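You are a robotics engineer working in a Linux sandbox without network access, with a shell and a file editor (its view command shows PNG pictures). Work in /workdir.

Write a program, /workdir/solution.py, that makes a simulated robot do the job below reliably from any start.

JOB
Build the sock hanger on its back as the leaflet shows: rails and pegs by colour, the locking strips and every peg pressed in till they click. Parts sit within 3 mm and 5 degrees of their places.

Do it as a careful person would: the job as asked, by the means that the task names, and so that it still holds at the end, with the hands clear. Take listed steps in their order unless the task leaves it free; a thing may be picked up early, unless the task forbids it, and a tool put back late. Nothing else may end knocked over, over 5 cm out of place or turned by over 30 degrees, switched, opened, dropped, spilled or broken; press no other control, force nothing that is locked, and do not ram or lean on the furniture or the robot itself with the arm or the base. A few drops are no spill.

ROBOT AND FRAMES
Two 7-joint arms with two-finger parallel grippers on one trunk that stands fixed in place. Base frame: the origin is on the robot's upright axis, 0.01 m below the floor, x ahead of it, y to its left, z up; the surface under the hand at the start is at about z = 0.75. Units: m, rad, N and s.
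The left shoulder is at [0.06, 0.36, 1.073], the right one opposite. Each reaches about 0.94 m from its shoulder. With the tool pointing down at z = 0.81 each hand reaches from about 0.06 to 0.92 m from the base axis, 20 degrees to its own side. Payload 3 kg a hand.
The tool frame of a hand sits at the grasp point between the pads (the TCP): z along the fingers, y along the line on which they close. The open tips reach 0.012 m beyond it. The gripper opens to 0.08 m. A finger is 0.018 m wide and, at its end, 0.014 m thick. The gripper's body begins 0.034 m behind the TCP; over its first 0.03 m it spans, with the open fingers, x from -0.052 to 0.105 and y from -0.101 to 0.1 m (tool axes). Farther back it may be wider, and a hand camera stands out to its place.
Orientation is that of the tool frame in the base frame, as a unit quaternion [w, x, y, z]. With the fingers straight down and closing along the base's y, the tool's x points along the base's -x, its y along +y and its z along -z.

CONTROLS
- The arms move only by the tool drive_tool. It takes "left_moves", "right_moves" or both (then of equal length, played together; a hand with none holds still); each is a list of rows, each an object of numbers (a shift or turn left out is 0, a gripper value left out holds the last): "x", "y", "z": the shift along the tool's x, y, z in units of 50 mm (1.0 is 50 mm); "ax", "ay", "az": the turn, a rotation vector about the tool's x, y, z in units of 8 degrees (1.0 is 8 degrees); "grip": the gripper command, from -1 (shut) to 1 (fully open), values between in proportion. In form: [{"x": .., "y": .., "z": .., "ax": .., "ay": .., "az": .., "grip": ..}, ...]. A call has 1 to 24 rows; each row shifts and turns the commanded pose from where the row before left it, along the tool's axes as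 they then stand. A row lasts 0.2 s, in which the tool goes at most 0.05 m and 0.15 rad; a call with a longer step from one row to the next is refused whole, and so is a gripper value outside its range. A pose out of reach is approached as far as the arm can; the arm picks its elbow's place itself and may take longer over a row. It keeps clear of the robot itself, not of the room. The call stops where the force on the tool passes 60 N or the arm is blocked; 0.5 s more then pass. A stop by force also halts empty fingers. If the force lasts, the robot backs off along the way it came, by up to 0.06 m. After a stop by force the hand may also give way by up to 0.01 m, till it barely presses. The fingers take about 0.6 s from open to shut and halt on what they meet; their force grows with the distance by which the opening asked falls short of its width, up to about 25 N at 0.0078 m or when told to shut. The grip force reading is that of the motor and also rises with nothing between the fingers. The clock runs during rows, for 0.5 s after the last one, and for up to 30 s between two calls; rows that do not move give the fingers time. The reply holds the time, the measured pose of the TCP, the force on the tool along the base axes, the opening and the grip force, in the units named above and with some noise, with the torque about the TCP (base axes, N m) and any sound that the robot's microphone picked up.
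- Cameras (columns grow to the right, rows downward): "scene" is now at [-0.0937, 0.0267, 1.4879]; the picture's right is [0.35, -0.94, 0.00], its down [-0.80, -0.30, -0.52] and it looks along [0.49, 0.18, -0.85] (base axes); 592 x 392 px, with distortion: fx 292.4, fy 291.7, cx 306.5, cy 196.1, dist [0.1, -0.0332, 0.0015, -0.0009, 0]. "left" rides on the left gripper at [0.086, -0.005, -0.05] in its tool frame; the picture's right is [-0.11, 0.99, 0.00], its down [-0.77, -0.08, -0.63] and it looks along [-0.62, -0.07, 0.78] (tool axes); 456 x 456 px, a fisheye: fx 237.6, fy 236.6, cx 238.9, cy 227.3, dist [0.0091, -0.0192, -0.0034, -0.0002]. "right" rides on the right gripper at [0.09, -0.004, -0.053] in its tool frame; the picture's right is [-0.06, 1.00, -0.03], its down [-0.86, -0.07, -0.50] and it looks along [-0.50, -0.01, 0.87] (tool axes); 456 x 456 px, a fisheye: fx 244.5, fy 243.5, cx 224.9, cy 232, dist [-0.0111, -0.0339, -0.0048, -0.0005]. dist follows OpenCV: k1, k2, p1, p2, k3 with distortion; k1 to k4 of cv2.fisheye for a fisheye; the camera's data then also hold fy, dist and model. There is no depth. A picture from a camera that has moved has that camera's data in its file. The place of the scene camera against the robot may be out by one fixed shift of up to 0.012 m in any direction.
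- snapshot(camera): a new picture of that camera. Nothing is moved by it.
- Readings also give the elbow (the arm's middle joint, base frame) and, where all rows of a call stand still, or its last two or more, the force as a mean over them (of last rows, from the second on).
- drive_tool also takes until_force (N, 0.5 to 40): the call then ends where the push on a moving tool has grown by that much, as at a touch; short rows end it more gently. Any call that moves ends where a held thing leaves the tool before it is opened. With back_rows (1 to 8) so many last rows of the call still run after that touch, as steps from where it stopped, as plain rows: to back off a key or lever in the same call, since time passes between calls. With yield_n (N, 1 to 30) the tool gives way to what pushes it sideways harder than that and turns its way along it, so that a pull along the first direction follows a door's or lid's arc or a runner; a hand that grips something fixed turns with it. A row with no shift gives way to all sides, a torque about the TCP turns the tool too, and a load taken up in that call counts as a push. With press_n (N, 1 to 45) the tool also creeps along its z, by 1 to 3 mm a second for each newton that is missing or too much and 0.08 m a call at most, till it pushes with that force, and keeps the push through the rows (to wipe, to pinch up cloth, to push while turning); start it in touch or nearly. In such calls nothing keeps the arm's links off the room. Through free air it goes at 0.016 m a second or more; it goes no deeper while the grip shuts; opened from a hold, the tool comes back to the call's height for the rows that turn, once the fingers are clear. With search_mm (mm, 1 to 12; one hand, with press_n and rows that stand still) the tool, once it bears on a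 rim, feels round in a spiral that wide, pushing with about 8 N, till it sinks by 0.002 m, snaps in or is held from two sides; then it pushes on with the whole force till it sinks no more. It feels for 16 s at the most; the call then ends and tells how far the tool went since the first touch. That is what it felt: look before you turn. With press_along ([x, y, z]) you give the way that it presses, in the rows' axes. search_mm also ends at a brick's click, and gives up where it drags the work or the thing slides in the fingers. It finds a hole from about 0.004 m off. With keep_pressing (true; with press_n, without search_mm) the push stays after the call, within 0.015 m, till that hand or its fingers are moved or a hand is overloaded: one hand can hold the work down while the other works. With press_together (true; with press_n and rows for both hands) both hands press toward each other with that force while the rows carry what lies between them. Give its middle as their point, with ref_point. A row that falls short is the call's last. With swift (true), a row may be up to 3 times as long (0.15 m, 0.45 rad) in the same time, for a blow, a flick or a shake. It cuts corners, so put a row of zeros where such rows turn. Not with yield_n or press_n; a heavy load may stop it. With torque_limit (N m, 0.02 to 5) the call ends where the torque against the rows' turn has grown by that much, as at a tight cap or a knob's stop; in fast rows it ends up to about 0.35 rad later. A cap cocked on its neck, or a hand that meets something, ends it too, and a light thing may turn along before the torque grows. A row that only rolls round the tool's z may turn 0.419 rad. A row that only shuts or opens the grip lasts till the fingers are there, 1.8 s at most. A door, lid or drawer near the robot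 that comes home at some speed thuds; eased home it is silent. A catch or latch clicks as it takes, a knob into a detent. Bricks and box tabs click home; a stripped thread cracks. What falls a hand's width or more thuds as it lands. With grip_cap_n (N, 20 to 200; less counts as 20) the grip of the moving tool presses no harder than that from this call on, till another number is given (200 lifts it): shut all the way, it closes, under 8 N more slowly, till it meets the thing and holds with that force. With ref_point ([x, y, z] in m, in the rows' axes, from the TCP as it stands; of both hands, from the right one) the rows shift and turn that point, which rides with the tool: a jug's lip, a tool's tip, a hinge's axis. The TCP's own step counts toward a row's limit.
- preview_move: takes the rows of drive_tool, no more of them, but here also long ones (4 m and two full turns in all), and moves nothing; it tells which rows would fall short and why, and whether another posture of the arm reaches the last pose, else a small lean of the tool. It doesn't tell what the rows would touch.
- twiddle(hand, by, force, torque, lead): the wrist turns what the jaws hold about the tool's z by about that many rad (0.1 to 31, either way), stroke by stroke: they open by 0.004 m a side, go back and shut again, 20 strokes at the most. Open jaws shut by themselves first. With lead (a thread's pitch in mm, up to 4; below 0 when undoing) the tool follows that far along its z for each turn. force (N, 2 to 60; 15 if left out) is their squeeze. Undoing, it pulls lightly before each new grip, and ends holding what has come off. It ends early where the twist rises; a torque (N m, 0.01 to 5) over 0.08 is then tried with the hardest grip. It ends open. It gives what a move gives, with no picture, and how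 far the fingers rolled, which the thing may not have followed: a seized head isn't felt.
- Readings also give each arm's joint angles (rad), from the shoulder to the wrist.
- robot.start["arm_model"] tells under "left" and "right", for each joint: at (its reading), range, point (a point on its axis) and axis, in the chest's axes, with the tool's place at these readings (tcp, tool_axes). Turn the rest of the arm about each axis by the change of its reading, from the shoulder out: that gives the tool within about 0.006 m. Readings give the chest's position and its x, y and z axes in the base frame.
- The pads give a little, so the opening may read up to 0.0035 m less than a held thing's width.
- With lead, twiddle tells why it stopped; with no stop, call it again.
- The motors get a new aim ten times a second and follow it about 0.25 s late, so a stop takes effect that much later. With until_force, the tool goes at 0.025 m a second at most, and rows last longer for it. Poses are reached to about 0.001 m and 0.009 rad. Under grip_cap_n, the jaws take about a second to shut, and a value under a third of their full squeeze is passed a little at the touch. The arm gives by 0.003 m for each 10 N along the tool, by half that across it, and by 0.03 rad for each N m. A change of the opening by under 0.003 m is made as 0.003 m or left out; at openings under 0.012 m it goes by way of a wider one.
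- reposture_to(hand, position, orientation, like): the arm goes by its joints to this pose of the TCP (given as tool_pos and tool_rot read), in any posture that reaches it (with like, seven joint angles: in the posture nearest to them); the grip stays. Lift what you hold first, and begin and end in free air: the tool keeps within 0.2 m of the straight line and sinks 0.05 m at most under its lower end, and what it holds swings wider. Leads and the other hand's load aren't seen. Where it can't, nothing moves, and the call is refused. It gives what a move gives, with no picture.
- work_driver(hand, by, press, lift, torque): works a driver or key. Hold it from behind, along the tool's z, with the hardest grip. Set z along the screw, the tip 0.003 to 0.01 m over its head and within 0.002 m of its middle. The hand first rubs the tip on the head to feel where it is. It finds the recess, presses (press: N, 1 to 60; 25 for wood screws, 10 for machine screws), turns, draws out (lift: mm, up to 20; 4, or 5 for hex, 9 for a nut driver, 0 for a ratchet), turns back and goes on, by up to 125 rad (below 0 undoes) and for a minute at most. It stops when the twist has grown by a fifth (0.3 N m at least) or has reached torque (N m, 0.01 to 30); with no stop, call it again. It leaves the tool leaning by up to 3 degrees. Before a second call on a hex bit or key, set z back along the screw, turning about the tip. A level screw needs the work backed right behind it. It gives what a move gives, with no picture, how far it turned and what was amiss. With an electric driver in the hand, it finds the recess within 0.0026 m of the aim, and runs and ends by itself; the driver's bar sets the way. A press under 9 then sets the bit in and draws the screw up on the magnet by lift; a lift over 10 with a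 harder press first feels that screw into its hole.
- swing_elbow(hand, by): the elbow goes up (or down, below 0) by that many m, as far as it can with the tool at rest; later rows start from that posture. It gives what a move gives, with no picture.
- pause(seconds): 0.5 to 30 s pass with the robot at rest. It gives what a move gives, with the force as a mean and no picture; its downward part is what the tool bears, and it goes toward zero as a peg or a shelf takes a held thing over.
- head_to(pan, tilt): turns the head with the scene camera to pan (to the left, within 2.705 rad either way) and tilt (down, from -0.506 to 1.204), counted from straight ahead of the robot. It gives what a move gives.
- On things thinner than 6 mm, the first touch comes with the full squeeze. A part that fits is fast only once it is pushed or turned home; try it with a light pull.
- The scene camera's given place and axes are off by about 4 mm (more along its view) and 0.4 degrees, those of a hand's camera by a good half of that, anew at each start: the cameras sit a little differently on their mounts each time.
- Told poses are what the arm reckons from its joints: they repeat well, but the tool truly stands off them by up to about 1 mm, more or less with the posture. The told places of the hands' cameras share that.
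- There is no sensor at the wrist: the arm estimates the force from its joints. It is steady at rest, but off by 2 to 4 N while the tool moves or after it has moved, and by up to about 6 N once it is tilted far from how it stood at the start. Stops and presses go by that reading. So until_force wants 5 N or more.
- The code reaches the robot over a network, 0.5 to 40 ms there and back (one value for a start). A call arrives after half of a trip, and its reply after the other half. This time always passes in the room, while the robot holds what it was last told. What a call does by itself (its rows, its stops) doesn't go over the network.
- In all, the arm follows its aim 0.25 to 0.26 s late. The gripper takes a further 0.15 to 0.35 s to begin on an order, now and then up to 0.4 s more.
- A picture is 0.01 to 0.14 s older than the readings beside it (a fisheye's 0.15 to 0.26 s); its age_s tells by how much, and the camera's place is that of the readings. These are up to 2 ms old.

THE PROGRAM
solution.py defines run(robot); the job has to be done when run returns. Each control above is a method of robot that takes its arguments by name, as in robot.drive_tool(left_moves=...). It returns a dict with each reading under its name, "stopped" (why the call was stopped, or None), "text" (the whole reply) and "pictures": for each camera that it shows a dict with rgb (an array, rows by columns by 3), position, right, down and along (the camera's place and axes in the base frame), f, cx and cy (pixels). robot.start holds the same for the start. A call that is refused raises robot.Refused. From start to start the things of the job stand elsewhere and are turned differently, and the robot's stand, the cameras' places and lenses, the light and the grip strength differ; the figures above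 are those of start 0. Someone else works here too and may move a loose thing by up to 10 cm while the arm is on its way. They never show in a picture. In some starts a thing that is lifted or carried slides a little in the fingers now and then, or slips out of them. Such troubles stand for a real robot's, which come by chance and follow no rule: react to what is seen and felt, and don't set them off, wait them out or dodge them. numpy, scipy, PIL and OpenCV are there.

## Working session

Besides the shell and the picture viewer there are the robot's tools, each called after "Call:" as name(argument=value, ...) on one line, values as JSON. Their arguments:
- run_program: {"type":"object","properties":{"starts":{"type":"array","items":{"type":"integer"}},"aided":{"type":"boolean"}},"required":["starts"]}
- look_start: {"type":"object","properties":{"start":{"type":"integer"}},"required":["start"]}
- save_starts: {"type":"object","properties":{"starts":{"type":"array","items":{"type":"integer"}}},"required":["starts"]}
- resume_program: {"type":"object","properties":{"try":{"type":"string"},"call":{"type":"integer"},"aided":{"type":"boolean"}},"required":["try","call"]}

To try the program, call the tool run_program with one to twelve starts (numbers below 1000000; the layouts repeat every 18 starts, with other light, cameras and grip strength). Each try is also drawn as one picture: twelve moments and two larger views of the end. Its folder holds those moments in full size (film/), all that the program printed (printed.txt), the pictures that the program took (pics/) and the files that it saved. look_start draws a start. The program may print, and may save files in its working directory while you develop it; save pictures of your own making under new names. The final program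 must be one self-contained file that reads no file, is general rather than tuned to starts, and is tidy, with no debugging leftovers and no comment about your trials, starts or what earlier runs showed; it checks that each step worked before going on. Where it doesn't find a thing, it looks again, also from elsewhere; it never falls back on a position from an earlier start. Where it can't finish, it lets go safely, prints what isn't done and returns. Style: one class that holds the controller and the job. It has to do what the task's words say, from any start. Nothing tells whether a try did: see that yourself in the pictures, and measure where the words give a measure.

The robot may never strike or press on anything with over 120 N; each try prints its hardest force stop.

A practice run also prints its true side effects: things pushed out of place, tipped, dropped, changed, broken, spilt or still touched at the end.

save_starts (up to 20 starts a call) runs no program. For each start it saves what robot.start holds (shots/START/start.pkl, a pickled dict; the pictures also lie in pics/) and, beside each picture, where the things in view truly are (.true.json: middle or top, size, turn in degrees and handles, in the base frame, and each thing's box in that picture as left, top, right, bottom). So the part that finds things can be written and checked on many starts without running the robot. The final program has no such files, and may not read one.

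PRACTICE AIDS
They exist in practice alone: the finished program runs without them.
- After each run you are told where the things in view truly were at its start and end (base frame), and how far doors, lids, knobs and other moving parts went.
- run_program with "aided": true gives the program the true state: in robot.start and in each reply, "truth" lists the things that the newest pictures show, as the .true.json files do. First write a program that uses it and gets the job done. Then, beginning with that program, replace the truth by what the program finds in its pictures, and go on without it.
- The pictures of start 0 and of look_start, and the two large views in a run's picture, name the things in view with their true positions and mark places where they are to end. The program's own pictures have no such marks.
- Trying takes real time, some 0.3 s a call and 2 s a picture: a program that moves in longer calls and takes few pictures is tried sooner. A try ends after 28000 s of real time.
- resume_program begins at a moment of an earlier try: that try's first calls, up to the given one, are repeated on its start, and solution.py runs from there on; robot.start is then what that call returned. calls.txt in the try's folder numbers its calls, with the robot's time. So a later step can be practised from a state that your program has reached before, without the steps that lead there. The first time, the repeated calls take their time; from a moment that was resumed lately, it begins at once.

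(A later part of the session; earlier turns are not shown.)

```bash
cd /workdir && python3 dev/tr.py 027_start73 "hand over" 18 | cut -c1-150; python3 dev/tr.py 027_start75 "hand over orange" 30 | cut -c1-150; grep -c "out of reach\|REFUSED" runs/027*/trace.txt; python3 dev/tr.py 027_start74 98 3|tail -4
```

```text
-- hand over blue rail
138 l 16 420.5 -1.0 960.2 y 0.2 L-44.8 0.1 F [6.4 -0.2 -1.7] g12.7 31.9 J [-0.1 -0.0 0.8 2.5 1.5 0.6 -0.5] 
139 r 24 405.0 -364.5 1044.4 y 83.6 L3.2 -26.9 F [2.5 -1.1 0.6] g31.5 0.0 J [0.5 -0.7 -0.7 2.7 0.1 1.0 -1.6] 
140 r 19 502.6 -96.2 1045.5 y -179.8 L-45.0 -0.3 F [1.0 -1.3 3.9] g31.5 0.0 J [1.7 -0.6 -1.3 2.5 0.3 0.5 -3.0] 
141 snapshot right #46 take blue rail
 fit blue rail 1 v 1 at [4.499e+02 9.000e-01 9.487e+02] 0.3 d [-0.74 0.01 -2.53 -0.6 0.37 0.11] sup 0.66 share 0.84 n 146
142 r 3 uf12 503.1 -11.5 960.8 y 179.9 L-45.4 -0.4 F [3.0 -3.3 3.0] g31.5 0.1 J [2.3 -0.6 -1.7 2.4 0.3 0.2 -3.0] 
143 r 1 {'grip_cap_n': 36} 502.8 -11.5 961.1 y -180.0 L-45.3 -0.2 F [2.7 -2.6 2.5] g14.7 32.3 J [2.3 -0.6 -1.7 2.4 0.3 0.2 -3.0] 
144 l 1 420.6 -1.0 960.1 y 0.2 L-44.8 0.1 F [4.3 1.7 -1.7] g33.5 0.2 J [-0.1 -0.0 0.8 2.5 1.4 0.6 -0.5] 
145 l 9 420.5 83.7 1044.7 y 0.2 L-44.8 0.1 F [4.7 -0.5 0.0] g33.5 0.0 J [-0.1 -0.4 0.5 2.6 1.2 1.0 -0.4] 
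146 l 14 475.0 432.6 1062.8 y 9.8 L-0.1 -0.2 F [0.7 -0.3 0.9] g33.5 0.1 J [-0.6 -0.4 0.4 2.5 0.2 1.0 -0.2] 
147 repos l 0 473.7 432.9 1062.7 y 9.8 L0.1 -0.0 F [0.6 -2.3 0.6] g33.5 0.1 J [-0.0 -0.4 -0.1 2.5 -0.1 1.0 0.0] 
148 l 16 253.0 775.9 1042.7 y 65.4 L0.2 -0.1 F [2.3 0.5 -0.4] g33.5 0.2 J [-0.5 -0.3 -0.6 2.4 -0.2 1.0 0.2] 
149 r 24 479.5 -324.3 1039.9 y 38.5 L9.2 -7.2 F [1.7 -1.7 0.3] g14.7 32.0 J [0.6 -0.4 -0.6 2.5 -0.0 0.9 -0.6] 
150 r 12 471.2 -432.7 1062.9 y -10.2 L0.1 -0.1 F [1.1 -1.0 0.4] g14.7 31.5 J [0.3 -0.4 -0.5 2.5 -0.2 1.0 0.2]  | [0.6 -0.8 -0.4] t0/0.2
151 repos r 0 473.6 -433.2 1062.9 y -10.2 L-0.3 -0.0 F [1.0 -1.8 4.3] g14.7 31.6 J [-0.2 -0.4 0.0 2.5 -0.0 1.0 0.0] 
152 r 22 494.9 168.7 826.8 y 7.7 L0.4 0.1 F [2.6 -1.1 0.2] g14.7 32.4  | [0.4 -0.4 -0.1] t0/0.4
153 snapshot right #47 line blue rail
 fit blue rail 1 v 1 at [546.2 176.4 810.2] -172.2 d [0.2 -0.64 -1.29 -0.05 -0.09 0.15] sup 0.65 share 0.85 n 93
 fit blue rail 1 v 1 at [547.2 176.3 808.7] -172.2 d [-0.86 -0.44 -2.83 0.03 -1.01 0.08] sup 0.74 share 0.95 n 98
 fit white frame 3 v 1 at [561.8 70.1 749.3] 7.2 d [0.18 0.43 -0.76 -0.09 0.11 -0.12] sup 0.79 share 0.85 n 419
 hold changed [0.2 -0.64 -1.29 -0.05 -0.09 0.15]
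154 r 6 497.0 166.7 816.2 y 6.8 L-0.0 -0.3 F [2.0 -2.8 0.5] g14.7 32.1  | [0.5 0.4 1.4] t0/0.3
155 r 2 uf7 497.6 167.4 773.7 y 6.7 L-0.0 -0.3 F [3.9 -2.0 1.5] g14.7 31.5 STOP  | [0.1 0. 0.9] t0/0.3
-- hand over orange strip 2
214 r 23 430.5 -0.5 954.9 y -0.2 L45.0 0.2 F [-3.2 0.5 3.9] g18.0 36.6 J [-0.9 0.7 1.5 2.6 0.2 0.1 0.3] 
215 l 24 411.0 363.8 1039.2 y -83.3 L-3.2 -27.0 F [-0.6 -1.7 -0.6] g28.0 0.0 J [0.4 -0.6 -0.6 2.7 0.1 1.0 -1.6] 
216 l 19 513.1 95.0 1036.1 y 179.5 L45.0 -0.0 F [0.9 -3.4 0.2] g28.0 0.1 J [1.7 -0.4 -1.3 2.4 0.6 0.6 -3.2] 
217 l 3 uf12 512.9 9.6 951.0 y 180.0 L45.0 -0.2 F [0.1 -0.6 -0.6] g28.0 0.0 J [2.4 -0.5 -1.8 2.4 0.6 0.3 -3.2] 
218 l 1 {'grip_cap_n': 36} 513.0 9.6 951.1 y 180.0 L45.0 -0.1 F [0.0 -0.6 -0.3] g9.7 36.5 J [2.4 -0.5 -1.8 2.4 0.6 0.3 -3.2] 
219 r 1 430.1 -0.1 954.9 y -0.2 L45.0 0.2 F [-2.7 1.3 4.9] g39.0 0.0 J [-0.9 0.7 1.5 2.6 0.2 0.1 0.3] 
220 r 9 430.6 -85.1 1038.8 y -0.2 L45.0 0.1 F [-3.8 2.4 1.5] g39.0 0.1 J [-1.5 0.7 2.0 2.7 0.1 0.4 0.4] 
221 r 14 474.7 -432.6 1062.2 y -9.8 L0.1 0.0 F [-1.9 0.3 1.8] g39.0 0.1 J [-2.3 0.6 2.2 2.5 -0.5 1.1 0.4] 
222 repos r 0 473.5 -433.0 1063.1 y -10.0 L-0.1 0.2 F [-1.1 0.6 1.3] g39.0 0.0 J [-0.2 -0.4 0.0 2.5 0.0 1.0 -0.0] 
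223 r 16 254.7 -776.7 1041.6 y -65.3 L0.4 -0.0 F [-0.3 -0.5 2.1] g39.0 0.0 J [-0.7 -0.3 -0.4 2.4 -0.1 1.0 0.1] 
224 l 24 484.1 323.7 1038.1 y -39.1 L-8.9 -7.2 F [0.2 -1.3 -1.3] g9.7 36.1 J [0.6 -0.4 -0.6 2.5 -0.0 0.9 -0.6] 
225 l 12 474.0 432.7 1063.7 y 9.8 L0.0 0.1 F [-0.4 -0.8 -1.5] g9.7 36.3 J [0.3 -0.4 -0.5 2.5 -0.2 1.1 0.2] 
226 repos l 0 474.3 433.1 1063.0 y 9.8 L0.0 0.1 F [-0.6 -2.2 -1.1] g9.7 36.3 J [-0.0 -0.4 -0.1 2.5 -0.1 1.0 0.0] 
-- hand over orange strip 2
227 l 24 503.5 111.7 980.9 y -130.8 L22.1 -24.9 F [-1.0 -1.5 -1.5] g9.7 37.0 J [0.7 -0.0 -0.3 2.4 0.9 0.7 -2.6] 
228 l 12 513.7 0.0 948.6 y -179.4 L45.1 0.1 F [0.0 -1.7 -0.7] g9.7 36.2 J [2.4 -0.8 -1.8 2.4 -0.0 0.2 -2.8] 
229 r 23 429.5 -94.1 1035.8 y 0.7 L44.8 -0.1 F [-1.6 -1.3 2.4] g35.0 0.1 J [0.4 -0.3 0.0 2.6 1.1 0.8 -0.4] 
230 snapshot right #61 take orange strip 2
 fit orange strip 1 v 1 at [449.9 1.9 937.8] 0.1 d [-1.89 -1.04 -3.63 -0.23 -0.71 -0.11] sup 0.58 share 0.86 n 124
231 r 14 474.3 -433.7 1062.8 y -10.0 L0.2 0.2 F [-2.5 0.3 1.3] g35.0 0.1 J [-0.1 -0.4 -0.0 2.5 -0.0 1.0 0.0] 
232 repos r 0 474.0 -432.6 1062.6 y -10.0 L0.2 0.2 F [-3.4 -0.6 1.0] g35.0 0.1 J [-0.2 -0.4 0.0 2.5 0.0 1.0 -0.0] 
233 r 16 254.1 -777.6 1044.6 y -64.9 L0.4 -0.3 F [-1.0 -1.1 0.8] g35.0 0.0 J [-0.7 -0.3 -0.4 2.4 -0.1 1.0 0.1] 
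234 l 24 393.8 -1.0 948.1 y -7.8 L-44.5 -5.9 F [-0.2 0.1 -1.4] g9.7 36.0 J [2.2 -0.3 -1.4 2.6 1.3 0.2 -0.6] 
235 l 5 388.7 -0.3 947.9 y -0.1 L-45.0 0.2 F [-1.6 -2.7 -0.5] g9.7 35.6 J [2.2 -0.3 -1.4 2.6 1.3 0.2 -0.5] 
236 r 24 385.8 -364.5 1036.6 y 83.2 L3.4 -26.8 F [-3.7 -0.2 1.4] g35.0 0.1 J [0.3 -0.7 -0.5 2.8 0.2 1.1 -1.7] 
237 r 19 470.8 -95.7 1031.9 y 179.8 L-44.6 -0.4 F [-2.0 -0.5 3.9] g35.0 0.1 J [1.4 -0.4 -1.0 2.5 0.8 0.6 -3.3] 
238 snapshot right #62 take orange strip 2
 fit orange strip 1 v 1 at [449.6 -0. 939.6] 179.8 d [1.02 0.75 -0.29 -0.23 -0.14 -0.13] sup 0.64 share 0.89 n 124
239 r 3 uf12 470.5 -9.8 951.8 y 179.9 L-45.0 -0.0 F [-2.6 -1.3 2.8] g35.0 0.1 J [2.3 -0.6 -1.7 2.5 0.3 0.2 -3.0] 
240 r 1 {'grip_cap_n': 36} 470.7 -10.1 951.4 y 179.9 L-45.0 -0.0 F [-3.0 -1.3 2.5] g18.2 30.7 J [2.3 -0.6 -1.7 2.5 0.3 0.2 -3.0] 
241 l 1 388.6 -0.2 948.0 y -0.1 L-45.0 0.2 F [0.2 -1.1 0.1] g30.7 0.1 J [2.2 -0.3 -1.4 2.6 1.3 0.2 -0.5] 
242 l 9 388.7 84.3 1032.2 y -0.1 L-45.0 0.2 F [0.3 -1.5 -1.7] g30.7 0.0 J [1.3 -0.6 -0.7 2.8 0.7 0.4 -0.0] 
243 l 15 473.7 432.7 1065.1 y 10.0 L0.2 -0.1 F [-1.1 -1.3 -1.2] g30.7 0.0 J [0.4 -0.5 -0.6 2.5 -0.3 1.1 0.2] 
runs/027_start72/trace.txt:0
runs/027_start73/trace.txt:0
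runs/027_start74/trace.txt:0
runs/027_start75/trace.txt:0
99 l 20 655.4 330.6 808.9 y -168.5 L-11.8 -0.1 F [-0.2 1.0 0.3] g33.8 0.0 
100 snapshot left #36 take blue rail
 fit blue rail 1 v 1 at [623.8 336.1 737.9] 10.8 d [0.14 1.44 -1.4 0.06 -0.03 -0.32] sup 0.34 share 0.63 n 100
-- LOST blue rail
```

```bash
cd /workdir && cp -r src tmp/src_v5 && wc -l src/* && cat dev/mk.sh dev/mkf.sh && cat src/a_geometry.py
```

```text
  319 src/a_geometry.py
  266 src/b_vision.py
   64 src/c_reach.py
  817 src/d_job.py
 1466 total
#!/bin/sh
# mk.sh [dev class file]: builds solution.py
cd /workdir
if [ -n "$1" ]; then cat src/*.py dev/wrap.py "$@" > solution.py; else cat src/*.py > solution.py; fi
python3 -c "import ast;ast.parse(open('solution.py').read())" && wc -l solution.py
#!/bin/sh
# mkf.sh kinds chance most steps seed
cd /workdir
sed "s/@KINDS@/'$1'/; s/@CHANCE@/$2/; s/@MOST@/$3/; s/@STEPS@/$4/; s/@SEED@/${5:-0}/" dev/x_fault.py > tmp/x_fault.py
sh dev/mk.sh dev/x_log.py tmp/x_fault.py
"""Builds the sock hanger: rails, then locking strips, then the pegs colour by colour.

Every thing is found by matching its outline in a top-down map of the pictures, and measured by
fitting the edges of its model. A held part and its seat are measured in one and the same picture.

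Poses are 4 x 4 matrices in the base frame. A hand's frame sits at the TCP, with z toward the
wrist, y along the closing line and x away from the camera. A part's frame has z up from its
underside and y across the two faces by which it is gripped. Sizes are those of a kit of scale 1.
"""
from contextlib import suppress
from itertools import product
from types import SimpleNamespace as Record

import cv2
import numpy as np
from numpy.linalg import inv, norm
from scipy.ndimage import gaussian_filter1d
from scipy.spatial.transform import Rotation

MM = 0.001
DEG = np.pi / 180

COLOURS = ("blue", "yellow", "green", "pink")  # in the order of the leaflet's steps
HUES = {  # middle and half width in degrees, least saturation
    "blue": (215, 28, 0.36), "yellow": (55, 14, 0.36), "green": (122, 42, 0.23),
    "pink": (334, 30, 0.14), "orange": (27, 15, 0.46), "wood": (33, 14, 0.22),
}

FRAME_HALF = (100 * MM, 140 * MM)
FRAME_TOP = 22 * MM
BEAM_X = 90 * MM
STUD_Y, STUD_HEIGHT = 72 * MM, 7 * MM
SLOT_Y = (108 * MM, 36 * MM, -36 * MM, -108 * MM)
SLOT_FLOOR = 8 * MM
RAIL = (186 * MM, 16 * MM, 13.6 * MM)
STRIP = (260 * MM, 20 * MM, 11.6 * MM)
HOLE_X = (52 * MM, 0.0, -52 * MM)
BLOCK = (160 * MM, 200 * MM, 16.3 * MM)
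BLOCK_HOLES = tuple(product((-55 * MM, 0.0, 55 * MM), (-75 * MM, -25 * MM, 25 * MM, 75 * MM)))
PEG = (20.4 * MM, 12 * MM, 71.2 * MM)
PEG_FLANK = np.array([(10.2, 15), (7.65, 43), (7.95, 58), (4, 71.2)]) * MM  # x and z
PEG_FOOT = np.array([(2.2, 0, 0), (7.5, 0, 9), (10.2, 0, 15)]) * MM  # corners of stem, collar and flank
STEM = 9 * MM
LEAFLET_WIDTH, LEAFLET_HEIGHT, LEAFLET_LEAN = 420 * MM, 297 * MM, 30 * DEG
TIN = (210 * MM, 210 * MM, 110 * MM)


# ---------------------------------------------------------------- poses

def shift(x=0.0, y=0.0, z=0.0):
    pose = np.eye(4)
    pose[:3, 3] = x, y, z
    return pose


def turn(x=0.0, y=0.0, z=0.0):
    pose = np.eye(4)
    pose[:3, :3] = cv2.Rodrigues(np.array([x, y, z], float))[0]
    return pose


def twist(six):
    return shift(*six[:3]) @ turn(*six[3:6])


def untwist(pose):
    return np.r_[pose[:3, 3], Rotation.from_matrix(pose[:3, :3]).as_rotvec()]


def carry(pose, points):
    return np.asarray(points, float) @ pose[:3, :3].T + pose[:3, 3]


def wrap(angle, period=2 * np.pi):
    return (angle + period / 2) % period - period / 2


def heading(pose):
    return np.arctan2(pose[1, 0] - pose[0, 1], pose[0, 0] + pose[1, 1])


def tilt(pose):
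    return np.arccos(np.clip(pose[2, 2], -1, 1))


def level(x, y, z, yaw):
    return shift(x, y, z) @ turn(z=yaw)


def raised(pose, by):
    return shift(z=by) @ pose


def at_height(pose, z):
    return raised(pose, z - pose[2, 3])


def apart(first, second):
    """The distance and the angle between two poses."""
    six = untwist(inv(first) @ second)
    return norm(six[:3]), norm(six[3:])


def unit(vectors):
    return vectors / (norm(vectors, axis=-1, keepdims=True) + 1e-12)


def spread(x, y, z, about_x, about_y, about_z):
    """How far a pose may be off along and about its own axes, given in mm and degrees."""
    return np.array([x * MM, y * MM, z * MM, about_x * DEG, about_y * DEG, about_z * DEG])


HALF_TURN = turn(z=np.pi)
TOOL_TO_HAND = turn(y=np.pi)


# ---------------------------------------------------------------- shapes
# A shape has boxes (lowest and highest corner), which hide what is behind them, a skin of points
# that the hands keep clear of, and edge samples.
# A sample has seven rows: point, tangent, normal and extent of either face, and (cue, 0, 0).
# Holes and dots are marks: they tell a bar's top from its other faces.

OUTLINE, HOLE, DOT = range(3)


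def edge(start, end, face, other=None, step=3 * MM):
    start, end = np.array(start, float), np.array(end, float)
    length = norm(end - start)
    along = (end - start) / length
    other = other or (-np.array(face[0]), face[1])
    margin = min(2 * MM, length / 4)
    count = int(np.clip(length / step, 5, 40))
    return [[start + along * s, along, *face, *other, (OUTLINE, 0, 0)]
            for s in np.linspace(margin, length - margin, count)]


def ring(x, y, z, radius, cue, outward=2.5 * MM):
    samples = []
    for angle in np.arange(0, 360, 15) * DEG:
        out = np.array([np.cos(angle), np.sin(angle), 0])
        samples.append([(x, y, z) + out * radius, (-out[1], out[0], 0), (0, 0, 1), out * outward,
                        (0, 0, -1), out * outward, (cue, 0, 0)])
    return samples


def prism(outline, low, high, breadth, rims=(0, 1), skip=(), step=3 * MM):
    """The edges of an upright prism with a counter-clockwise outline."""
    corners = np.c_[np.array(outline, float), np.zeros(len(outline))]
    sides = np.roll(corners, -1, 0) - corners
    normals = unit(np.cross(sides, (0, 0, 1)))
    samples = []
    for i, (corner, side, normal) in enumerate(zip(corners, sides, normals)):
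        for rim in () if i in skip else rims:
            up = np.array([0, 0, 2 * rim - 1.0])
            start = corner + (0, 0, (low, high)[rim])
            samples += edge(start, start + side, (up, -normal * breadth),
                            (normal, -up * (high - low)), step)
        if len(rims) == 2:
            samples += edge(corner + (0, 0, low), corner + (0, 0, high), (normal, side),
                            (normals[i - 1], -sides[i - 1]), step)
    return samples


def rectangle(half_x, half_y, x=0.0, y=0.0):
    return [(x + i * half_x, y + j * half_y) for i, j in ((1, -1), (1, 1), (-1, 1), (-1, -1))]


def box(half_x, half_y, low, high, x=0.0, y=0.0):
    return (x - half_x, y - half_y, low), (x + half_x, y + half_y, high)


def box_corners(boxes):
    return np.array([corner for limits in boxes for corner in product(*limits.T)])


def box_tops(boxes, step=6 * MM):
    """Points spread over the top faces of the boxes."""
    points = []
    for low, high in boxes:
        xs, ys = (np.linspace(low[i], high[i], 2 + int((high[i] - low[i]) / step)) for i in (0, 1))
        points += product(xs, ys, [high[2]])
    return np.array(points)


def shape_of(samples, boxes, size, skin=None):
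    boxes, skin = np.array(boxes, float), box_tops(boxes) if skin is None else skin
    return Record(edges=np.array(samples, float), boxes=boxes, size=np.array(size), skin=skin,
                  hull=np.r_[skin, box_corners(boxes)], side=np.eye(4), righted=None)


def moved_edges(pose, samples):
    samples = np.array(samples, float)
    samples[:, :6] = samples[:, :6] @ pose[:3, :3].T
    samples[:, 0] += pose[:3, 3]
    return samples


def slab_shape(size, rings):
    half = size[0] / 2, size[1] / 2
    samples = prism(rectangle(*half), 0, size[2], min(size[1], 20 * MM))
    for x, y, radius, cue in rings:
        samples += ring(x, y, size[2], radius, cue)
    return shape_of(samples, [box(*half, 0, size[2])], size)


def frame_shape():
    (outer, end), inner, back, half = FRAME_HALF, 80 * MM, 93.6 * MM, 8.6 * MM
    beam = [(inner, -end), (outer, -end), (outer, end), (inner, end)]
    for y in SLOT_Y:
        beam += [(inner, y + half), (back, y + half), (back, y - half), (inner, y - half)]
    samples = prism(rectangle(9 * MM, 128 * MM), 0, 6 * MM, 18 * MM, rims=(1,), skip=(1, 3))
    boxes = [box(9 * MM, 128 * MM, 0, 6 * MM)]
    for side in (1, -1):
        samples += prism(side * np.array(beam), 0, FRAME_TOP, 10 * MM, rims=(1,))
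        samples += prism(rectangle(inner, 6 * MM, y=side * 134 * MM), 0, 12 * MM, 12 * MM,
                         rims=(1,), skip=(0, 2))
        for y in SLOT_Y:
            border = y + side * 12 * MM
            samples += edge((-7 * MM, border, 6 * MM), (7 * MM, border, 6 * MM),
                            ((0, 0, 1), (0, side * 6 * MM, 0)))
        boxes += [box(10 * MM, end, 0, FRAME_TOP, x=side * BEAM_X),
                  box(inner, 6 * MM, 0, 12 * MM, y=side * 134 * MM)]
        boxes += [box(3 * MM, 3 * MM, FRAME_TOP, FRAME_TOP + STUD_HEIGHT, side * BEAM_X, y)
                  for y in (STUD_Y, -STUD_Y)]
    return shape_of(samples, boxes, (2 * outer, 2 * end, FRAME_TOP))


def peg_shape():
    outline, half = np.r_[PEG_FLANK, PEG_FLANK[::-1] * (-1, 1)], PEG[1] / 2
    body = prism(outline, -half, half, 5 * MM, skip=(len(outline) - 1,), step=1.5 * MM)
    stem = prism(rectangle(2.2 * MM, 2.2 * MM), 0, STEM, 4 * MM)
    boxes = [box(9.5 * MM, half, STEM, 36 * MM), box(8 * MM, half, 36 * MM, 62 * MM),
             box(6 * MM, half, 62 * MM, PEG[2]), box(2.5 * MM, 2.5 * MM, 0, STEM)]
    return shape_of([*moved_edges(turn(x=np.pi / 2), body), *(row for row in stem if row[0][2] < STEM)], boxes, PEG)


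def leaflet_shape():
    """The sheet leans back from its foot line, which runs along y."""
    half = LEAFLET_HEIGHT / 2, LEAFLET_WIDTH / 2
    stand = shift(z=4.5 * MM) @ turn(y=LEAFLET_LEAN - np.pi / 2) @ shift(x=half[0])
    samples = moved_edges(stand, prism(rectangle(*half), -0.01 * MM, 0, 20 * MM, rims=(1,)))
    return shape_of(samples, [box(20 * MM, half[1], 0, 5 * MM, x=20 * MM)], (0, LEAFLET_WIDTH, 0),
                    carry(stand, box_tops([box(*half, 0, 0)], 9 * MM)))


def lying_shape(shape, quarters, righted):
    """The shape in a frame that has x along it and z up from the face on which it lies.

    `side` is that frame within the shape's own, `righted` the shape a quarter turn nearer to upright.
    """
    side = turn(y=-np.pi / 2 * (shape.size[2] > shape.size[0])) @ turn(x=quarters * np.pi / 2)
    size = abs(shape.size @ side[:3, :3])
    side = shift(z=shape.size[2] / 2) @ side @ shift(z=-size[2] / 2)
    lying = shape_of(moved_edges(inv(side), shape.edges), np.sort(carry(inv(side), shape.boxes), axis=1), size)
    lying.side, lying.righted = side, righted
    return lying


def ways_to_lie(kind):
    shape = SHAPES[kind]
    if kind == "peg":
        return [lying_shape(shape, quarters, shape) for quarters in (0, 1)]
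    sides = [lying_shape(shape, quarters, shape) for quarters in (1, -1)]
    return [shape, *sides, lying_shape(shape, 2, sides[0])]


def hand_boxes(gap):
    """Four boxes round the gripper's body, its camera and the wrist, then six round the fingers."""
    boxes = [box(24 * MM, 102 * MM, 34 * MM, 50 * MM), box(32 * MM, 104 * MM, 50 * MM, 130 * MM),
             box(79 * MM, 22 * MM, 34 * MM, 70 * MM, x=-26 * MM), box(50 * MM, 50 * MM, 130 * MM, 270 * MM)]
    for side in (1, -1):
        for thick, low, high in ((14, -12, 8), (20, 8, 15), (27, 15, 34)):
            boxes.append(box(10 * MM, thick * MM / 2, low * MM, high * MM,
                             y=side * (gap + thick * MM) / 2))
    return np.array(boxes)


SHAPES = {
    "frame": frame_shape(),
    "rail": slab_shape(RAIL, [(x, 0, 3.2 * MM, HOLE) for x in HOLE_X]),
    "strip": slab_shape(STRIP, [(x, 0, 5 * MM, DOT) for x in (STUD_Y, -STUD_Y)]),
    "block": slab_shape(BLOCK, []),
    "peg": peg_shape(),
    "leaflet": leaflet_shape(),
    "tin": shape_of([], [box(TIN[0] * x, TIN[1] * y, 0, TIN[2]) for x, y in ((0.5, 0.2), (0.38, 0.38), (0.2, 0.5))], TIN),
}
LYING = {kind: ways_to_lie(kind) for kind in ("rail", "strip", "peg")}


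def squared(hold, height):
    """A part's pose in the hand once the pads have centred it and turned it parallel to them."""
    along, across = unit(hold[:3, 0] * (1, 0, 1)), (0, np.sign(hold[1, 1]), 0)
    pose = shift(*carry(hold, (0, 0, height / 2)) * (1, 0, 1))
    pose[:3, :3] = np.c_[along, across, np.cross(along, across)]
    return pose @ shift(z=-height / 2)


def thing_of(kind, colour, number=""):
    """A thing on the table. Its base is the frame or the block, if it sits in one of them."""
    return Record(name=f"{colour} {kind} {number}".strip(), kind=kind, colour=colour, shape=SHAPES[kind],
                  pose=None, base=None, seat=None, done=False)


def hidden(eye, points, pose, boxes, slack=2 * MM):
    """Which points lie behind one of the boxes, seen from the eye. A box round the eye hides nothing."""
    back = inv(pose)
    eye = carry(back, eye)
    rays = carry(back, points) - eye + 1e-9
    first, second = ((boxes[:, None, i] - eye) / rays for i in (0, 1))
    enter, leave = np.minimum(first, second).max(2), np.maximum(first, second).min(2)
    return ((enter < leave) & (enter > 0) & (enter < 1 - slack / norm(rays, axis=1))).any(0)


def box_distance(points, pose, boxes):
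    """The least distance from the points to each box, below zero where a point is inside."""
    local = carry(inv(pose), points)[:, None]
    beyond = np.maximum(boxes[:, 0] - local, local - boxes[:, 1])
    distance = norm(np.maximum(beyond, 0), axis=2) + np.minimum(beyond.max(2), 0)
    return distance.min(0, initial=1.0)
```

```bash
cd /workdir && sed -n 1,420p src/d_job.py
```

```text
# ---------------------------------------------------------------- the job

def grips(tips, offsets=(0,), pitch=0, roll=0, ends=(0, np.pi)):
    """A choice of grips, in mm and degrees. `tips` maps the fingertips' height over the underside to a cost."""
    return Record(tips=tips, offsets=offsets, pitches=range(-pitch, pitch + 1, 4), rolls=range(-roll, roll + 1, 6), ends=ends)


GRIPS = {
    "rail": grips({3: 0, 5.5: 0.3}, range(-75, 76, 15), 12, 12),
    "strip": grips({3: 0}, range(-100, 101, 20), 12, 12),
    "peg": grips({34: 0, 41: 1.5, 48: 4}, pitch=16),
}
GRIPS_TO_PASS_ON = {  # these leave room for the other hand
    "rail": grips({3: 0}, (-30, -45, -60), roll=12),
    "strip": grips({4: 0}, (-20, -40, -60, -80), roll=12),
    "peg": grips({2.5: 0}, (-16,), ends=(0,)),
}
GRIPS_TO_FETCH = {**GRIPS, "peg": grips({2.5: 0, 5.5: 1}, range(-15, 31, 15), 36, 18)}
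RESTS = {"rail": (0, 128, -128), "strip": (0, 45, -45)}  # where a bar can lie across the frame, in mm
ENTRY = {"rail": FRAME_TOP - SLOT_FLOOR, "strip": STUD_HEIGHT, "peg": STEM}  # how deep a part goes in
ON_TABLE = spread(4, 4, 1, 0.2, 0.2, 2)
ROUGHLY = spread(8, 8, 1, 0.2, 0.2, 3), (12, 8, 5, 3, 2)
WIGGLE = ((1, 1, 0), (1, -1, 0), (1, 0, 1), (1, 0, -1), (-1, 0, -1), (-1, 0, 1), (-1, -1, 0), (-1, 1, 0), (0, 0, 0))
NUDGES = [turn(y=swing * DEG) @ shift(y=y * MM) for swing, y in (
    (0, 0), (0, 0), (1.8, 0), (-1.8, 0), (0, 1.3), (0, -1.3), (3.8, 0), (-3.8, 0))]
SAG = 28 * MM  # how far a part can slide down in the fingers and still be held
DOWN = 2.7 * MM  # how near its full depth a part is felt when it is in
LOOK_HEIGHT = 50 * MM
LIGHT_PUSH, FIRM_PUSH = 14, 49
GRIP_FORCE, PAD_GIVE = 36, 0.4 * MM
ASKEW = 25 * DEG
AWKWARD, BLOCKED = 9, 60  # the costs beyond which a grip is worth a detour, and isn't tried


class Stuck(Exception):
    """The job can't go on."""


class HangerBuilder:
    def __init__(self, robot):
        self.robot = robot
        self.reading = robot.start
        self.hand = None  # the hand at work; the other one is parked
        self.load = self.hold = None  # the part in that hand, and its pose there
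        self.mounts = dict.fromkeys((*HANDS, "scene"), np.eye(4))
        self.scale, self.table = 1.0, 0.745
        self.frame, self.block = thing_of("frame", "white"), thing_of("block", "wood")
        self.leaflet, self.tin = thing_of("leaflet", "white"), thing_of("tin", "blue")
        self.rails = [thing_of("rail", colour) for colour in COLOURS]
        self.strips = [thing_of("strip", "orange", number) for number in (1, 2)]
        self.things = [self.frame, self.block, self.leaflet, self.tin, *self.rails, *self.strips]
        self.steps, self.stands = [], []  # the seats step by step, and the holes of the block
        self.clicked = False

    # ------------------------------------------------------------ what is where

    def group(self, base):
        return [base] + [thing for thing in self.things if thing.base is base]

    def others(self, *but):
        return [thing for thing in self.things if thing.pose is not None and thing not in but]

    def size(self, thing):
        return 1.0 if thing in (self.leaflet, self.tin) else self.scale

    def solids(self, *but):
        return [(thing.pose, thing.shape.boxes * self.size(thing)) for thing in self.others(*but)]

    def obstacles(self, *but):
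        return np.concatenate([np.zeros((0, 3))] + [carry(thing.pose, thing.shape.skin * self.size(thing))
                                                    for thing in self.others(*but)])

    def room(self, pose, gap, points):
        """How far each box of the hand is from the points and from the table."""
        boxes = hand_boxes(gap)
        return np.minimum(box_distance(points, pose, boxes), (boxes * pose[2, :3]).min(1).sum(1) + pose[2, 3] - self.table)

    def note_pose(self, thing, pose):
        for rider in self.group(thing)[1:]:
            rider.pose = pose @ inv(thing.pose) @ rider.pose
        thing.pose = pose

    def note_seat(self, part, seat, pose):
        part.seat, part.base, part.pose = seat, seat and (seat.holder.base or seat.holder), pose

    def seat_in(self, holder, kind, colour, x, y, z, yaw=0.0):
        return Record(name=f"{holder.name} {x} {y}", holder=holder, kind=kind, colour=colour,
                      place=level(*np.array([x, y, z]) * self.scale, yaw))

    def free(self, seats):
        return [seat for seat in seats if all(thing.seat is not seat for thing in self.things)]

    def free_holes(self):
        return self.free(sum(self.steps[2:], self.stands))

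    # ------------------------------------------------------------ moving

    def read(self, name):
        return self.reading[f"{self.hand}_{name}"]

    def pose(self):
        pose = shift(*self.read("tool_pos"))
        pose[:3, :3] = Rotation.from_quat(np.roll(self.read("tool_rot"), -1)).as_matrix()
        return pose @ TOOL_TO_HAND

    def drive(self, way=(), gap=None, stride=45 * MM, still=0, **options):
        """Moves the hand through the poses. Returns why it was stopped, or None."""
        poses = [self.pose()]
        for pose in way:
            poses += straight(poses[-1], pose, stride)
        tools = [pose @ TOOL_TO_HAND for pose in poses]
        rows = [dict(zip(ROW_KEYS, (untwist(inv(a) @ b) / ROW_UNITS).tolist())) for a, b in zip(tools, tools[1:])]
        rows += [{} for _ in range(still if rows else max(still, 1))]
        if gap is not None:
            rows[0]["grip"] = float(np.clip(2 * gap / FULLY_OPEN - 1, -1, 1))
        for first in range(0, len(rows), 24):
            self.reading = self.robot.drive_tool(**{f"{self.hand}_moves": rows[first:first + 24]}, **options)
            self.clicked |= any(sound in str(self.reading.get("heard")) for sound in ("snap", "click"))
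            if self.reading["stopped"]:
                break
        if self.load:
            self.load.pose = self.pose() @ self.hold
        return self.reading["stopped"]

    def lifted_clear(self, pose, points, gap):
        """The pose, raised till the hand and its load are well clear of the points."""
        points = points[norm(points[:, :2] - pose[:2, 3], axis=1) < 0.27]
        while True:
            pose = within_reach(self.hand, pose)
            room = self.room(pose, gap, points).min()
            if self.load:
                boxes = self.load.shape.boxes * self.scale + np.array(box(8 * MM, 8 * MM, -SAG, 0.1))
                room = min(room, box_distance(points, pose @ self.hold, boxes).min())
            if room > 12 * MM:
                return pose
            pose = raised(pose, 5 * MM)

    def travel(self, goal, gap=None):
        """Goes to the goal as low as the things on the way allow, and comes to rest there."""
        points, start = self.obstacles(self.load), self.pose()
        way = [self.lifted_clear(pose, points, max(gap or 0, self.read("finger_gap")))
               for pose in sweep(self.hand, start, goal)]
        heights = np.array([max(pose[2, 3], 0 if self.load else self.table + 0.11) for pose in way])
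        heights = np.maximum.reduce([heights, np.r_[heights[1:], 0], np.r_[0, heights[:-1]]])
        heights = np.minimum(np.maximum.accumulate(heights), np.maximum.accumulate(heights[::-1])[::-1])
        way = [within_reach(self.hand, at_height(pose, z)) for pose, z in zip(way, heights)]
        stopped = self.drive(way + run_in(within_reach(self.hand, goal)), gap, still=2)
        if stopped and "left the tool" not in stopped:
            raise Stuck(f"the {self.hand} arm was stopped on its way")

    def unwind(self):
        """Brings the elbow back over the arm, with the hand high over the table."""
        high = level(*shoulder(self.hand), 10 * DEG * SIDE[self.hand]) @ shift(0.42, 0, -0.01)
        self.travel(high)
        quaternion = Rotation.from_matrix((high @ TOOL_TO_HAND)[:3, :3]).as_quat()
        with suppress(self.robot.Refused):
            self.reading = self.robot.reposture_to(
                hand=self.hand, position=high[:3, 3].tolist(), orientation=np.roll(quaternion, 1).tolist(),
                like=[float(heading(high)), -0.4, 0.0, 2.5, 0.0, 1.0, 0.0])

    def park(self):
        self.travel(level(*shoulder(self.hand), 65 * DEG * SIDE[self.hand]) @ shift(0.46, 0, -0.03))

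    def use(self, hand):
        if self.hand not in (None, hand):
            self.park()
        self.hand = hand

    # ------------------------------------------------------------ looking

    def look(self, camera=None):
        camera = camera or self.hand
        picture = self.robot.snapshot(camera=camera)["pictures"][camera]
        pose = camera_pose(picture) @ self.mounts[camera]
        if camera == "scene":
            return view_of(picture, pose)
        return view_of(picture, pose, self.pose(), self.read("finger_gap"))

    def look_at(self, pose, height=0.15, aside=0.0, yaw=0, pitch=0):
        over = level(*pose[:2, 3], self.table + height, bearing(self.hand, pose) + yaw * DEG)
        self.travel(over @ shift(0.01, aside) @ turn(y=pitch * DEG), None if self.load else FULLY_OPEN)
        return self.look()

    def look_round(self, pose, height, turned):
        return [self.look_at(pose, height, 0, yaw + turned, abs(yaw) / 5) for yaw in (52, 0, -52)]

    def measure(self, thing, views, guess=None, loose=ON_TABLE, radii=(7, 4, 2.5, 2)):
        """Fits a thing, with all that sits in it, near where it is expected. Tells whether it is there."""
        group = self.group(thing)
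        result = fit(group, thing.pose if guess is None else guess, views, self.size(thing), loose,
                     self.solids(*group), radii)
        if thing in (self.frame, self.block):
            result.pose = level(*result.pose[:2, 3], self.table, heading(result.pose))
        if result.support > 0.4:
            self.note_pose(thing, result.pose)
        return result.support > 0.4

    def guesses(self, thing, views):
        """Poses on the table at which the views show the thing's outline."""
        colours = {thing.colour} | {member.colour for member in self.group(thing) if member.kind == "strip"}
        chart = top_map(views, colours, self.table + 0.7 * thing.shape.size[2], self.solids(*self.others(self.load)),
                        COLOURS if thing in (self.frame, self.block) else ())
        before = 0.0 if thing.pose is None else heading(thing.pose)
        poses = [level(x, y, self.table, before + wrap(yaw - before, np.pi)) for score, x, y, yaw
                 in matches(chart, thing.shape.boxes * self.size(thing), 4, thing is self.leaflet) if score > 0.35]
        twins = [other for other in self.others(thing) if (other.kind, other.colour) == (thing.kind, thing.colour)]
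        return [pose for pose in poses if apart(pose, self.frame.pose)[0] < (0.9 if thing is self.tin else 0.72)
                and all(apart(pose, twin.pose)[0] > 28 * MM for twin in twins)]

    def search(self, thing, views):
        """Finds a thing anywhere on the table. The views grow by those that this takes."""
        elsewhere, visited = [0.0, 0.25, 0.5, -0.25], []

        def overlooked(pose):
            skin = carry(pose, thing.shape.skin[::5] * self.size(thing))
            return (any(apart(pose, place)[0] < 40 * MM for place in visited)
                    or any(in_sight(view, skin).mean() > 0.85 and apart(view.pose, pose)[0] < 0.4 for view in views))

        while len(visited) < 8:
            for guess in self.guesses(thing, views)[:2]:
                if not overlooked(guess):
                    visited.append(guess)
                    views.append(self.look_at(guess))
                    break
                if self.measure(thing, [view for view in views if view.hand is not None], guess, *ROUGHLY):
                    return
            else:
                if not elsewhere:
                    break
                place = shift(y=elsewhere.pop(0) * SIDE[self.hand]) @ self.frame.pose
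                views += [self.look_at(place, 0.22), self.look("scene")]
        raise Stuck(f"the {thing.name} is nowhere to be seen")

    # ------------------------------------------------------------ the survey

    def spot_frame(self, view):
        """Finds the frame before its size and the table's height are known."""
        chart = top_map([view], ["white"], self.table + FRAME_TOP / 2)
        (_, x, y, yaw), size = max((matches(chart, self.frame.shape.boxes * k, 1)[0], k)
                                   for k in (0.88, 0.94, 1.0, 1.06, 1.12))
        result = fit([self.frame], level(x, y, self.table, yaw), [view], size, spread(8, 8, 0.1, 0.3, 0.3, 3),
                     radii=(10, 7, 4, 2, 2), camera_loose=np.r_[np.full(6, 1e-6), 0.1])
        if result.support > 0.5:
            self.frame.pose, self.scale = result.pose, result.scale
        return result.support > 0.5

    def find_frame(self):
        pan, head_tilt = self.reading["head pan, tilt"]
        for turned in (0.0, 0.35, -0.35):
            if turned:
                self.reading = self.robot.head_to(pan=pan + turned, tilt=head_tilt)
            if self.spot_frame(self.look("scene")):
                return
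        raise Stuck("the frame is nowhere to be seen")

    def calibrate(self):
        """Fits the hand camera's mount, the kit's scale and the table's height to views of the frame."""
        views = [self.look_at(self.frame.pose, *where) for where in (
            (0.21, 0, 0, -8), (0.13, 0, -75, 20), (0.11, -0.08, 0, 0), (0.11, 0.08, 0, 0), (0.13, 0, 75, 20),
            (0.08, 0, 20, -12))]
        camera_loose = np.r_[spread(1.6, 1.6, 3, 0.25, 0.25, 0.25), 0.06]
        for view in views:
            if self.spot_frame(view):
                result = fit([self.frame], self.frame.pose, views, self.scale, spread(8, 8, 20, 0.2, 0.2, 3),
                             radii=(14, 10, 6, 3, 2, 2), camera_loose=camera_loose)
                if result.support > 0.6:
                    break
        else:
            raise Stuck("the frame can't be measured")
        self.frame.pose, self.scale, self.mounts[self.hand] = result.pose, result.scale, result.mount
        self.table = result.pose[2, 3]
        for view in views:
            view.pose = view.pose @ result.mount
        return views

    def colour_at(self, points, views, solids=()):
        votes = [np.mean(np.concatenate([[0], *(sample(mask(view, colour), project(view, points))
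                                                [in_sight(view, points, solids)] for view in views)]))
                 for colour in COLOURS]
        return COLOURS[np.argmax(votes)] if max(votes) > 0.3 else None

    def find_seats(self, views):
        """Lists the leaflet's steps. The marks on the frame's spine tell which rail goes where."""
        marks = [self.colour_at(carry(self.frame.pose, box_tops([box(4 * MM, 8 * MM, 0, 6 * MM, y=y)]) * self.scale),
                                views) for y in SLOT_Y]
        if set(marks) != set(COLOURS):
            raise Stuck("the colour marks on the frame can't be read")
        self.steps = [
            [self.seat_in(self.frame, "rail", colour, 0, y, SLOT_FLOOR) for colour, y in zip(marks, SLOT_Y)],
            [self.seat_in(self.frame, "strip", "orange", x, 0, FRAME_TOP, np.pi / 2) for x in (BEAM_X, -BEAM_X)],
            *([self.seat_in(rail, "peg", rail.colour, x, 0, RAIL[2] - STEM) for x in HOLE_X] for rail in self.rails)]

    def standing_fit(self, colour, seat, views, solids):
        """The best fit of a peg that stands in the seat."""
        peg, loose = thing_of("peg", colour), spread(0.2, 0.2, 0.1, 0.1, 0.1, 15)
        best = max((fit([peg], seat.holder.pose @ seat.place @ turn(z=yaw * DEG), views, self.scale, loose, solids, (3, 2, 2))
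                    for yaw in range(0, 180, 30)), key=lambda result: result.share)
        return Record(**vars(best), shape=peg.shape, seat=seat)

    def pegs_in_block(self, views):
        solids = [(self.block.pose @ stand.place, SHAPES["peg"].boxes * self.scale) for stand in self.stands]
        for i, stand in enumerate(self.stands):
            around = solids[:i] + solids[i + 1:] + self.solids()
            colour = self.colour_at(carry(solids[i][0], [(0, 0, z * MM) for z in range(42, 63, 4)]), views, around)
            if colour:
                peg = thing_of("peg", colour, i + 1)
                self.note_seat(peg, stand, self.standing_fit(colour, stand, views, around).pose)
                yield peg

    def find_pegs(self, views):
        self.stands = [self.seat_in(self.block, "peg", None, x, y, BLOCK[2] - STEM) for x, y in BLOCK_HOLES]
        for turned in (0, 20, -20):
            self.search(self.block, views)
            views = self.look_round(self.block.pose, 0.17, turned)
            pegs = list(self.pegs_in_block(views)) if self.measure(self.block, views) else []
            if sorted(peg.colour for peg in pegs) == sorted(COLOURS * len(HOLE_X)):
                self.things += pegs
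                return
        raise Stuck("the pegs can't be made out")

    def survey(self):
        for hand in HANDS:
            self.use(hand)
        self.park()
        self.find_frame()
        overview = self.look("scene")
        self.find_pegs([overview, *self.calibrate()])
        self.tin.pose = next(iter(self.guesses(self.tin, [overview])), None)
        self.use("left")
        views = [self.look("scene"), *self.calibrate()]
        self.find_seats(views[1:])
        views += [self.look_at(shift(0.03, aside) @ self.frame.pose, 0.19) for aside in (0.26, 0.48)]
        for thing in (self.leaflet, *self.rails, *self.strips):
            self.search(thing, views)

    # ------------------------------------------------------------ choosing a grip

    def strain(self, hand, pose, gap, points):
        """A cost that grows as a pose gets hard to reach or comes close to other things."""
        reach = min(reach_margin(hand, pose), reach_margin(hand, raised(pose, 45 * MM)))
        if reach < 3 * MM:
            return np.inf
        room = self.room(pose, gap, points)
        shortfall = 1 - np.array([reach / (25 * MM), room[:4].min() / (14 * MM), room[4:].min() / (4 * MM)])
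        return np.maximum(shortfall, 0) ** 3 @ (3, 8, 5) + 0.1 * abs(wrap(heading(pose) - bearing(hand, pose)))

    def best_grip(self, part, seat=None, source=None, choices=GRIPS):
        """The easiest way to take the part and, if a seat is given, to set it in there with the same hand."""
        choice, width = choices[part.kind], self.width(part)
        source = part.pose if source is None else source
        target = seat.holder.pose @ seat.place if seat else source
        points = self.obstacles(part)
        here, there = (points[norm(points - pose[:3, 3], axis=1) < 0.24] for pose in (source, target))
        best = Record(cost=np.inf)
        for hand, tip, offset, pitch in sorted(product(HANDS, choice.tips, choice.offsets, choice.pitches),
                                               key=lambda option: abs(option[2]) / 30 + abs(option[3]) / 8):
            cost = abs(offset) / 30 + abs(pitch) / 8 + 0.3 * (hand != self.hand) + choice.tips[tip]
            if cost > best.cost:
                continue
            grip = shift(offset * MM, 0, (tip * self.scale + 12 + min(abs(pitch) / 8, 3)) * MM) @ turn(y=pitch * DEG)
            extra, end = min((self.strain(hand, target @ turn(z=end) @ grip, width + 8 * MM, there) if seat else 0, end)
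                             for end in (0, np.pi))
            for start, roll, play in product(choice.ends, choice.rolls, (18, 11, 6)):
                total, gap = cost + extra + abs(roll) / 4 + 8 / play - 8 / 18, width + play * MM
                if total < best.cost:
                    grasp = turn(z=start) @ raised(grip, (gap / 2 + 10 * MM) * abs(roll) * DEG) @ turn(x=roll * DEG)
                    total += self.strain(hand, source @ grasp, gap, here)
                    if total < best.cost:
                        best = Record(cost=total, seat=seat, hand=hand, grasp=grasp, gap=gap,
                                      turned=turn(z=end - start))
        return best

    def direct_plan(self, part, seats, source=None):
        return cheapest(self.best_grip(part, seat, source) for seat in seats)

    def plan_for(self, part, seats):
        """The next move of a part. A peg may have to be stood where the other hand can take it over."""
        plans = [self.direct_plan(part, seats)]
        if part.kind == "peg" and plans[0].cost > AWKWARD:
            for stand in self.free_holes():
                plans.append(self.best_grip(part, stand))
                if plans[-1].cost < plans[0].cost:
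                    plans[-1].cost += (self.direct_plan(part, seats, stand.holder.pose @ stand.place).cost
                                       + 2 + 3 * (stand.colour not in (None, part.colour)))
        return cheapest(plans)

    def onward_plan(self, seats):
        """The easiest of the seats for the part as it is held now."""
        points, gap = self.obstacles(self.load), self.width(self.load) + 8 * MM
        return cheapest(
            Record(cost=self.strain(self.hand, seat.holder.pose @ seat.place @ turned @ inv(self.hold), gap, points),
                   seat=seat, turned=turned) for seat, turned in product(seats, (np.eye(4), HALF_TURN)))

    # ------------------------------------------------------------ handling a part

    def width(self, part):
        return part.shape.size[1] * self.scale

    def holding(self):
        return self.read("finger_gap") > 2.5 * MM and self.read("grasp_force") > 8

    def dropped(self):
        return self.load is not None and not self.holding()

    def take(self, part, plan):
        """Grips the part and lifts it. Tells whether it is in the hand."""
        if plan.cost > BLOCKED:
            raise Stuck(f"neither hand can get at the {part.name}")
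        expected = part.pose
        self.use(plan.hand)
        self.travel(part.pose @ plan.grasp @ shift(z=LOOK_HEIGHT), plan.gap)
        if self.measure(part.base or part, [self.look()]):
            if np.any(np.array(apart(part.pose, expected)) > (6 * MM, 5 * DEG)):
                return False
            grasp = part.pose @ plan.grasp
            self.drive(run_in(grasp @ shift(z=38 * MM)))
            if self.close_on(part, grasp, plan.gap):
                self.load, part.base, part.seat = part, None, None
```

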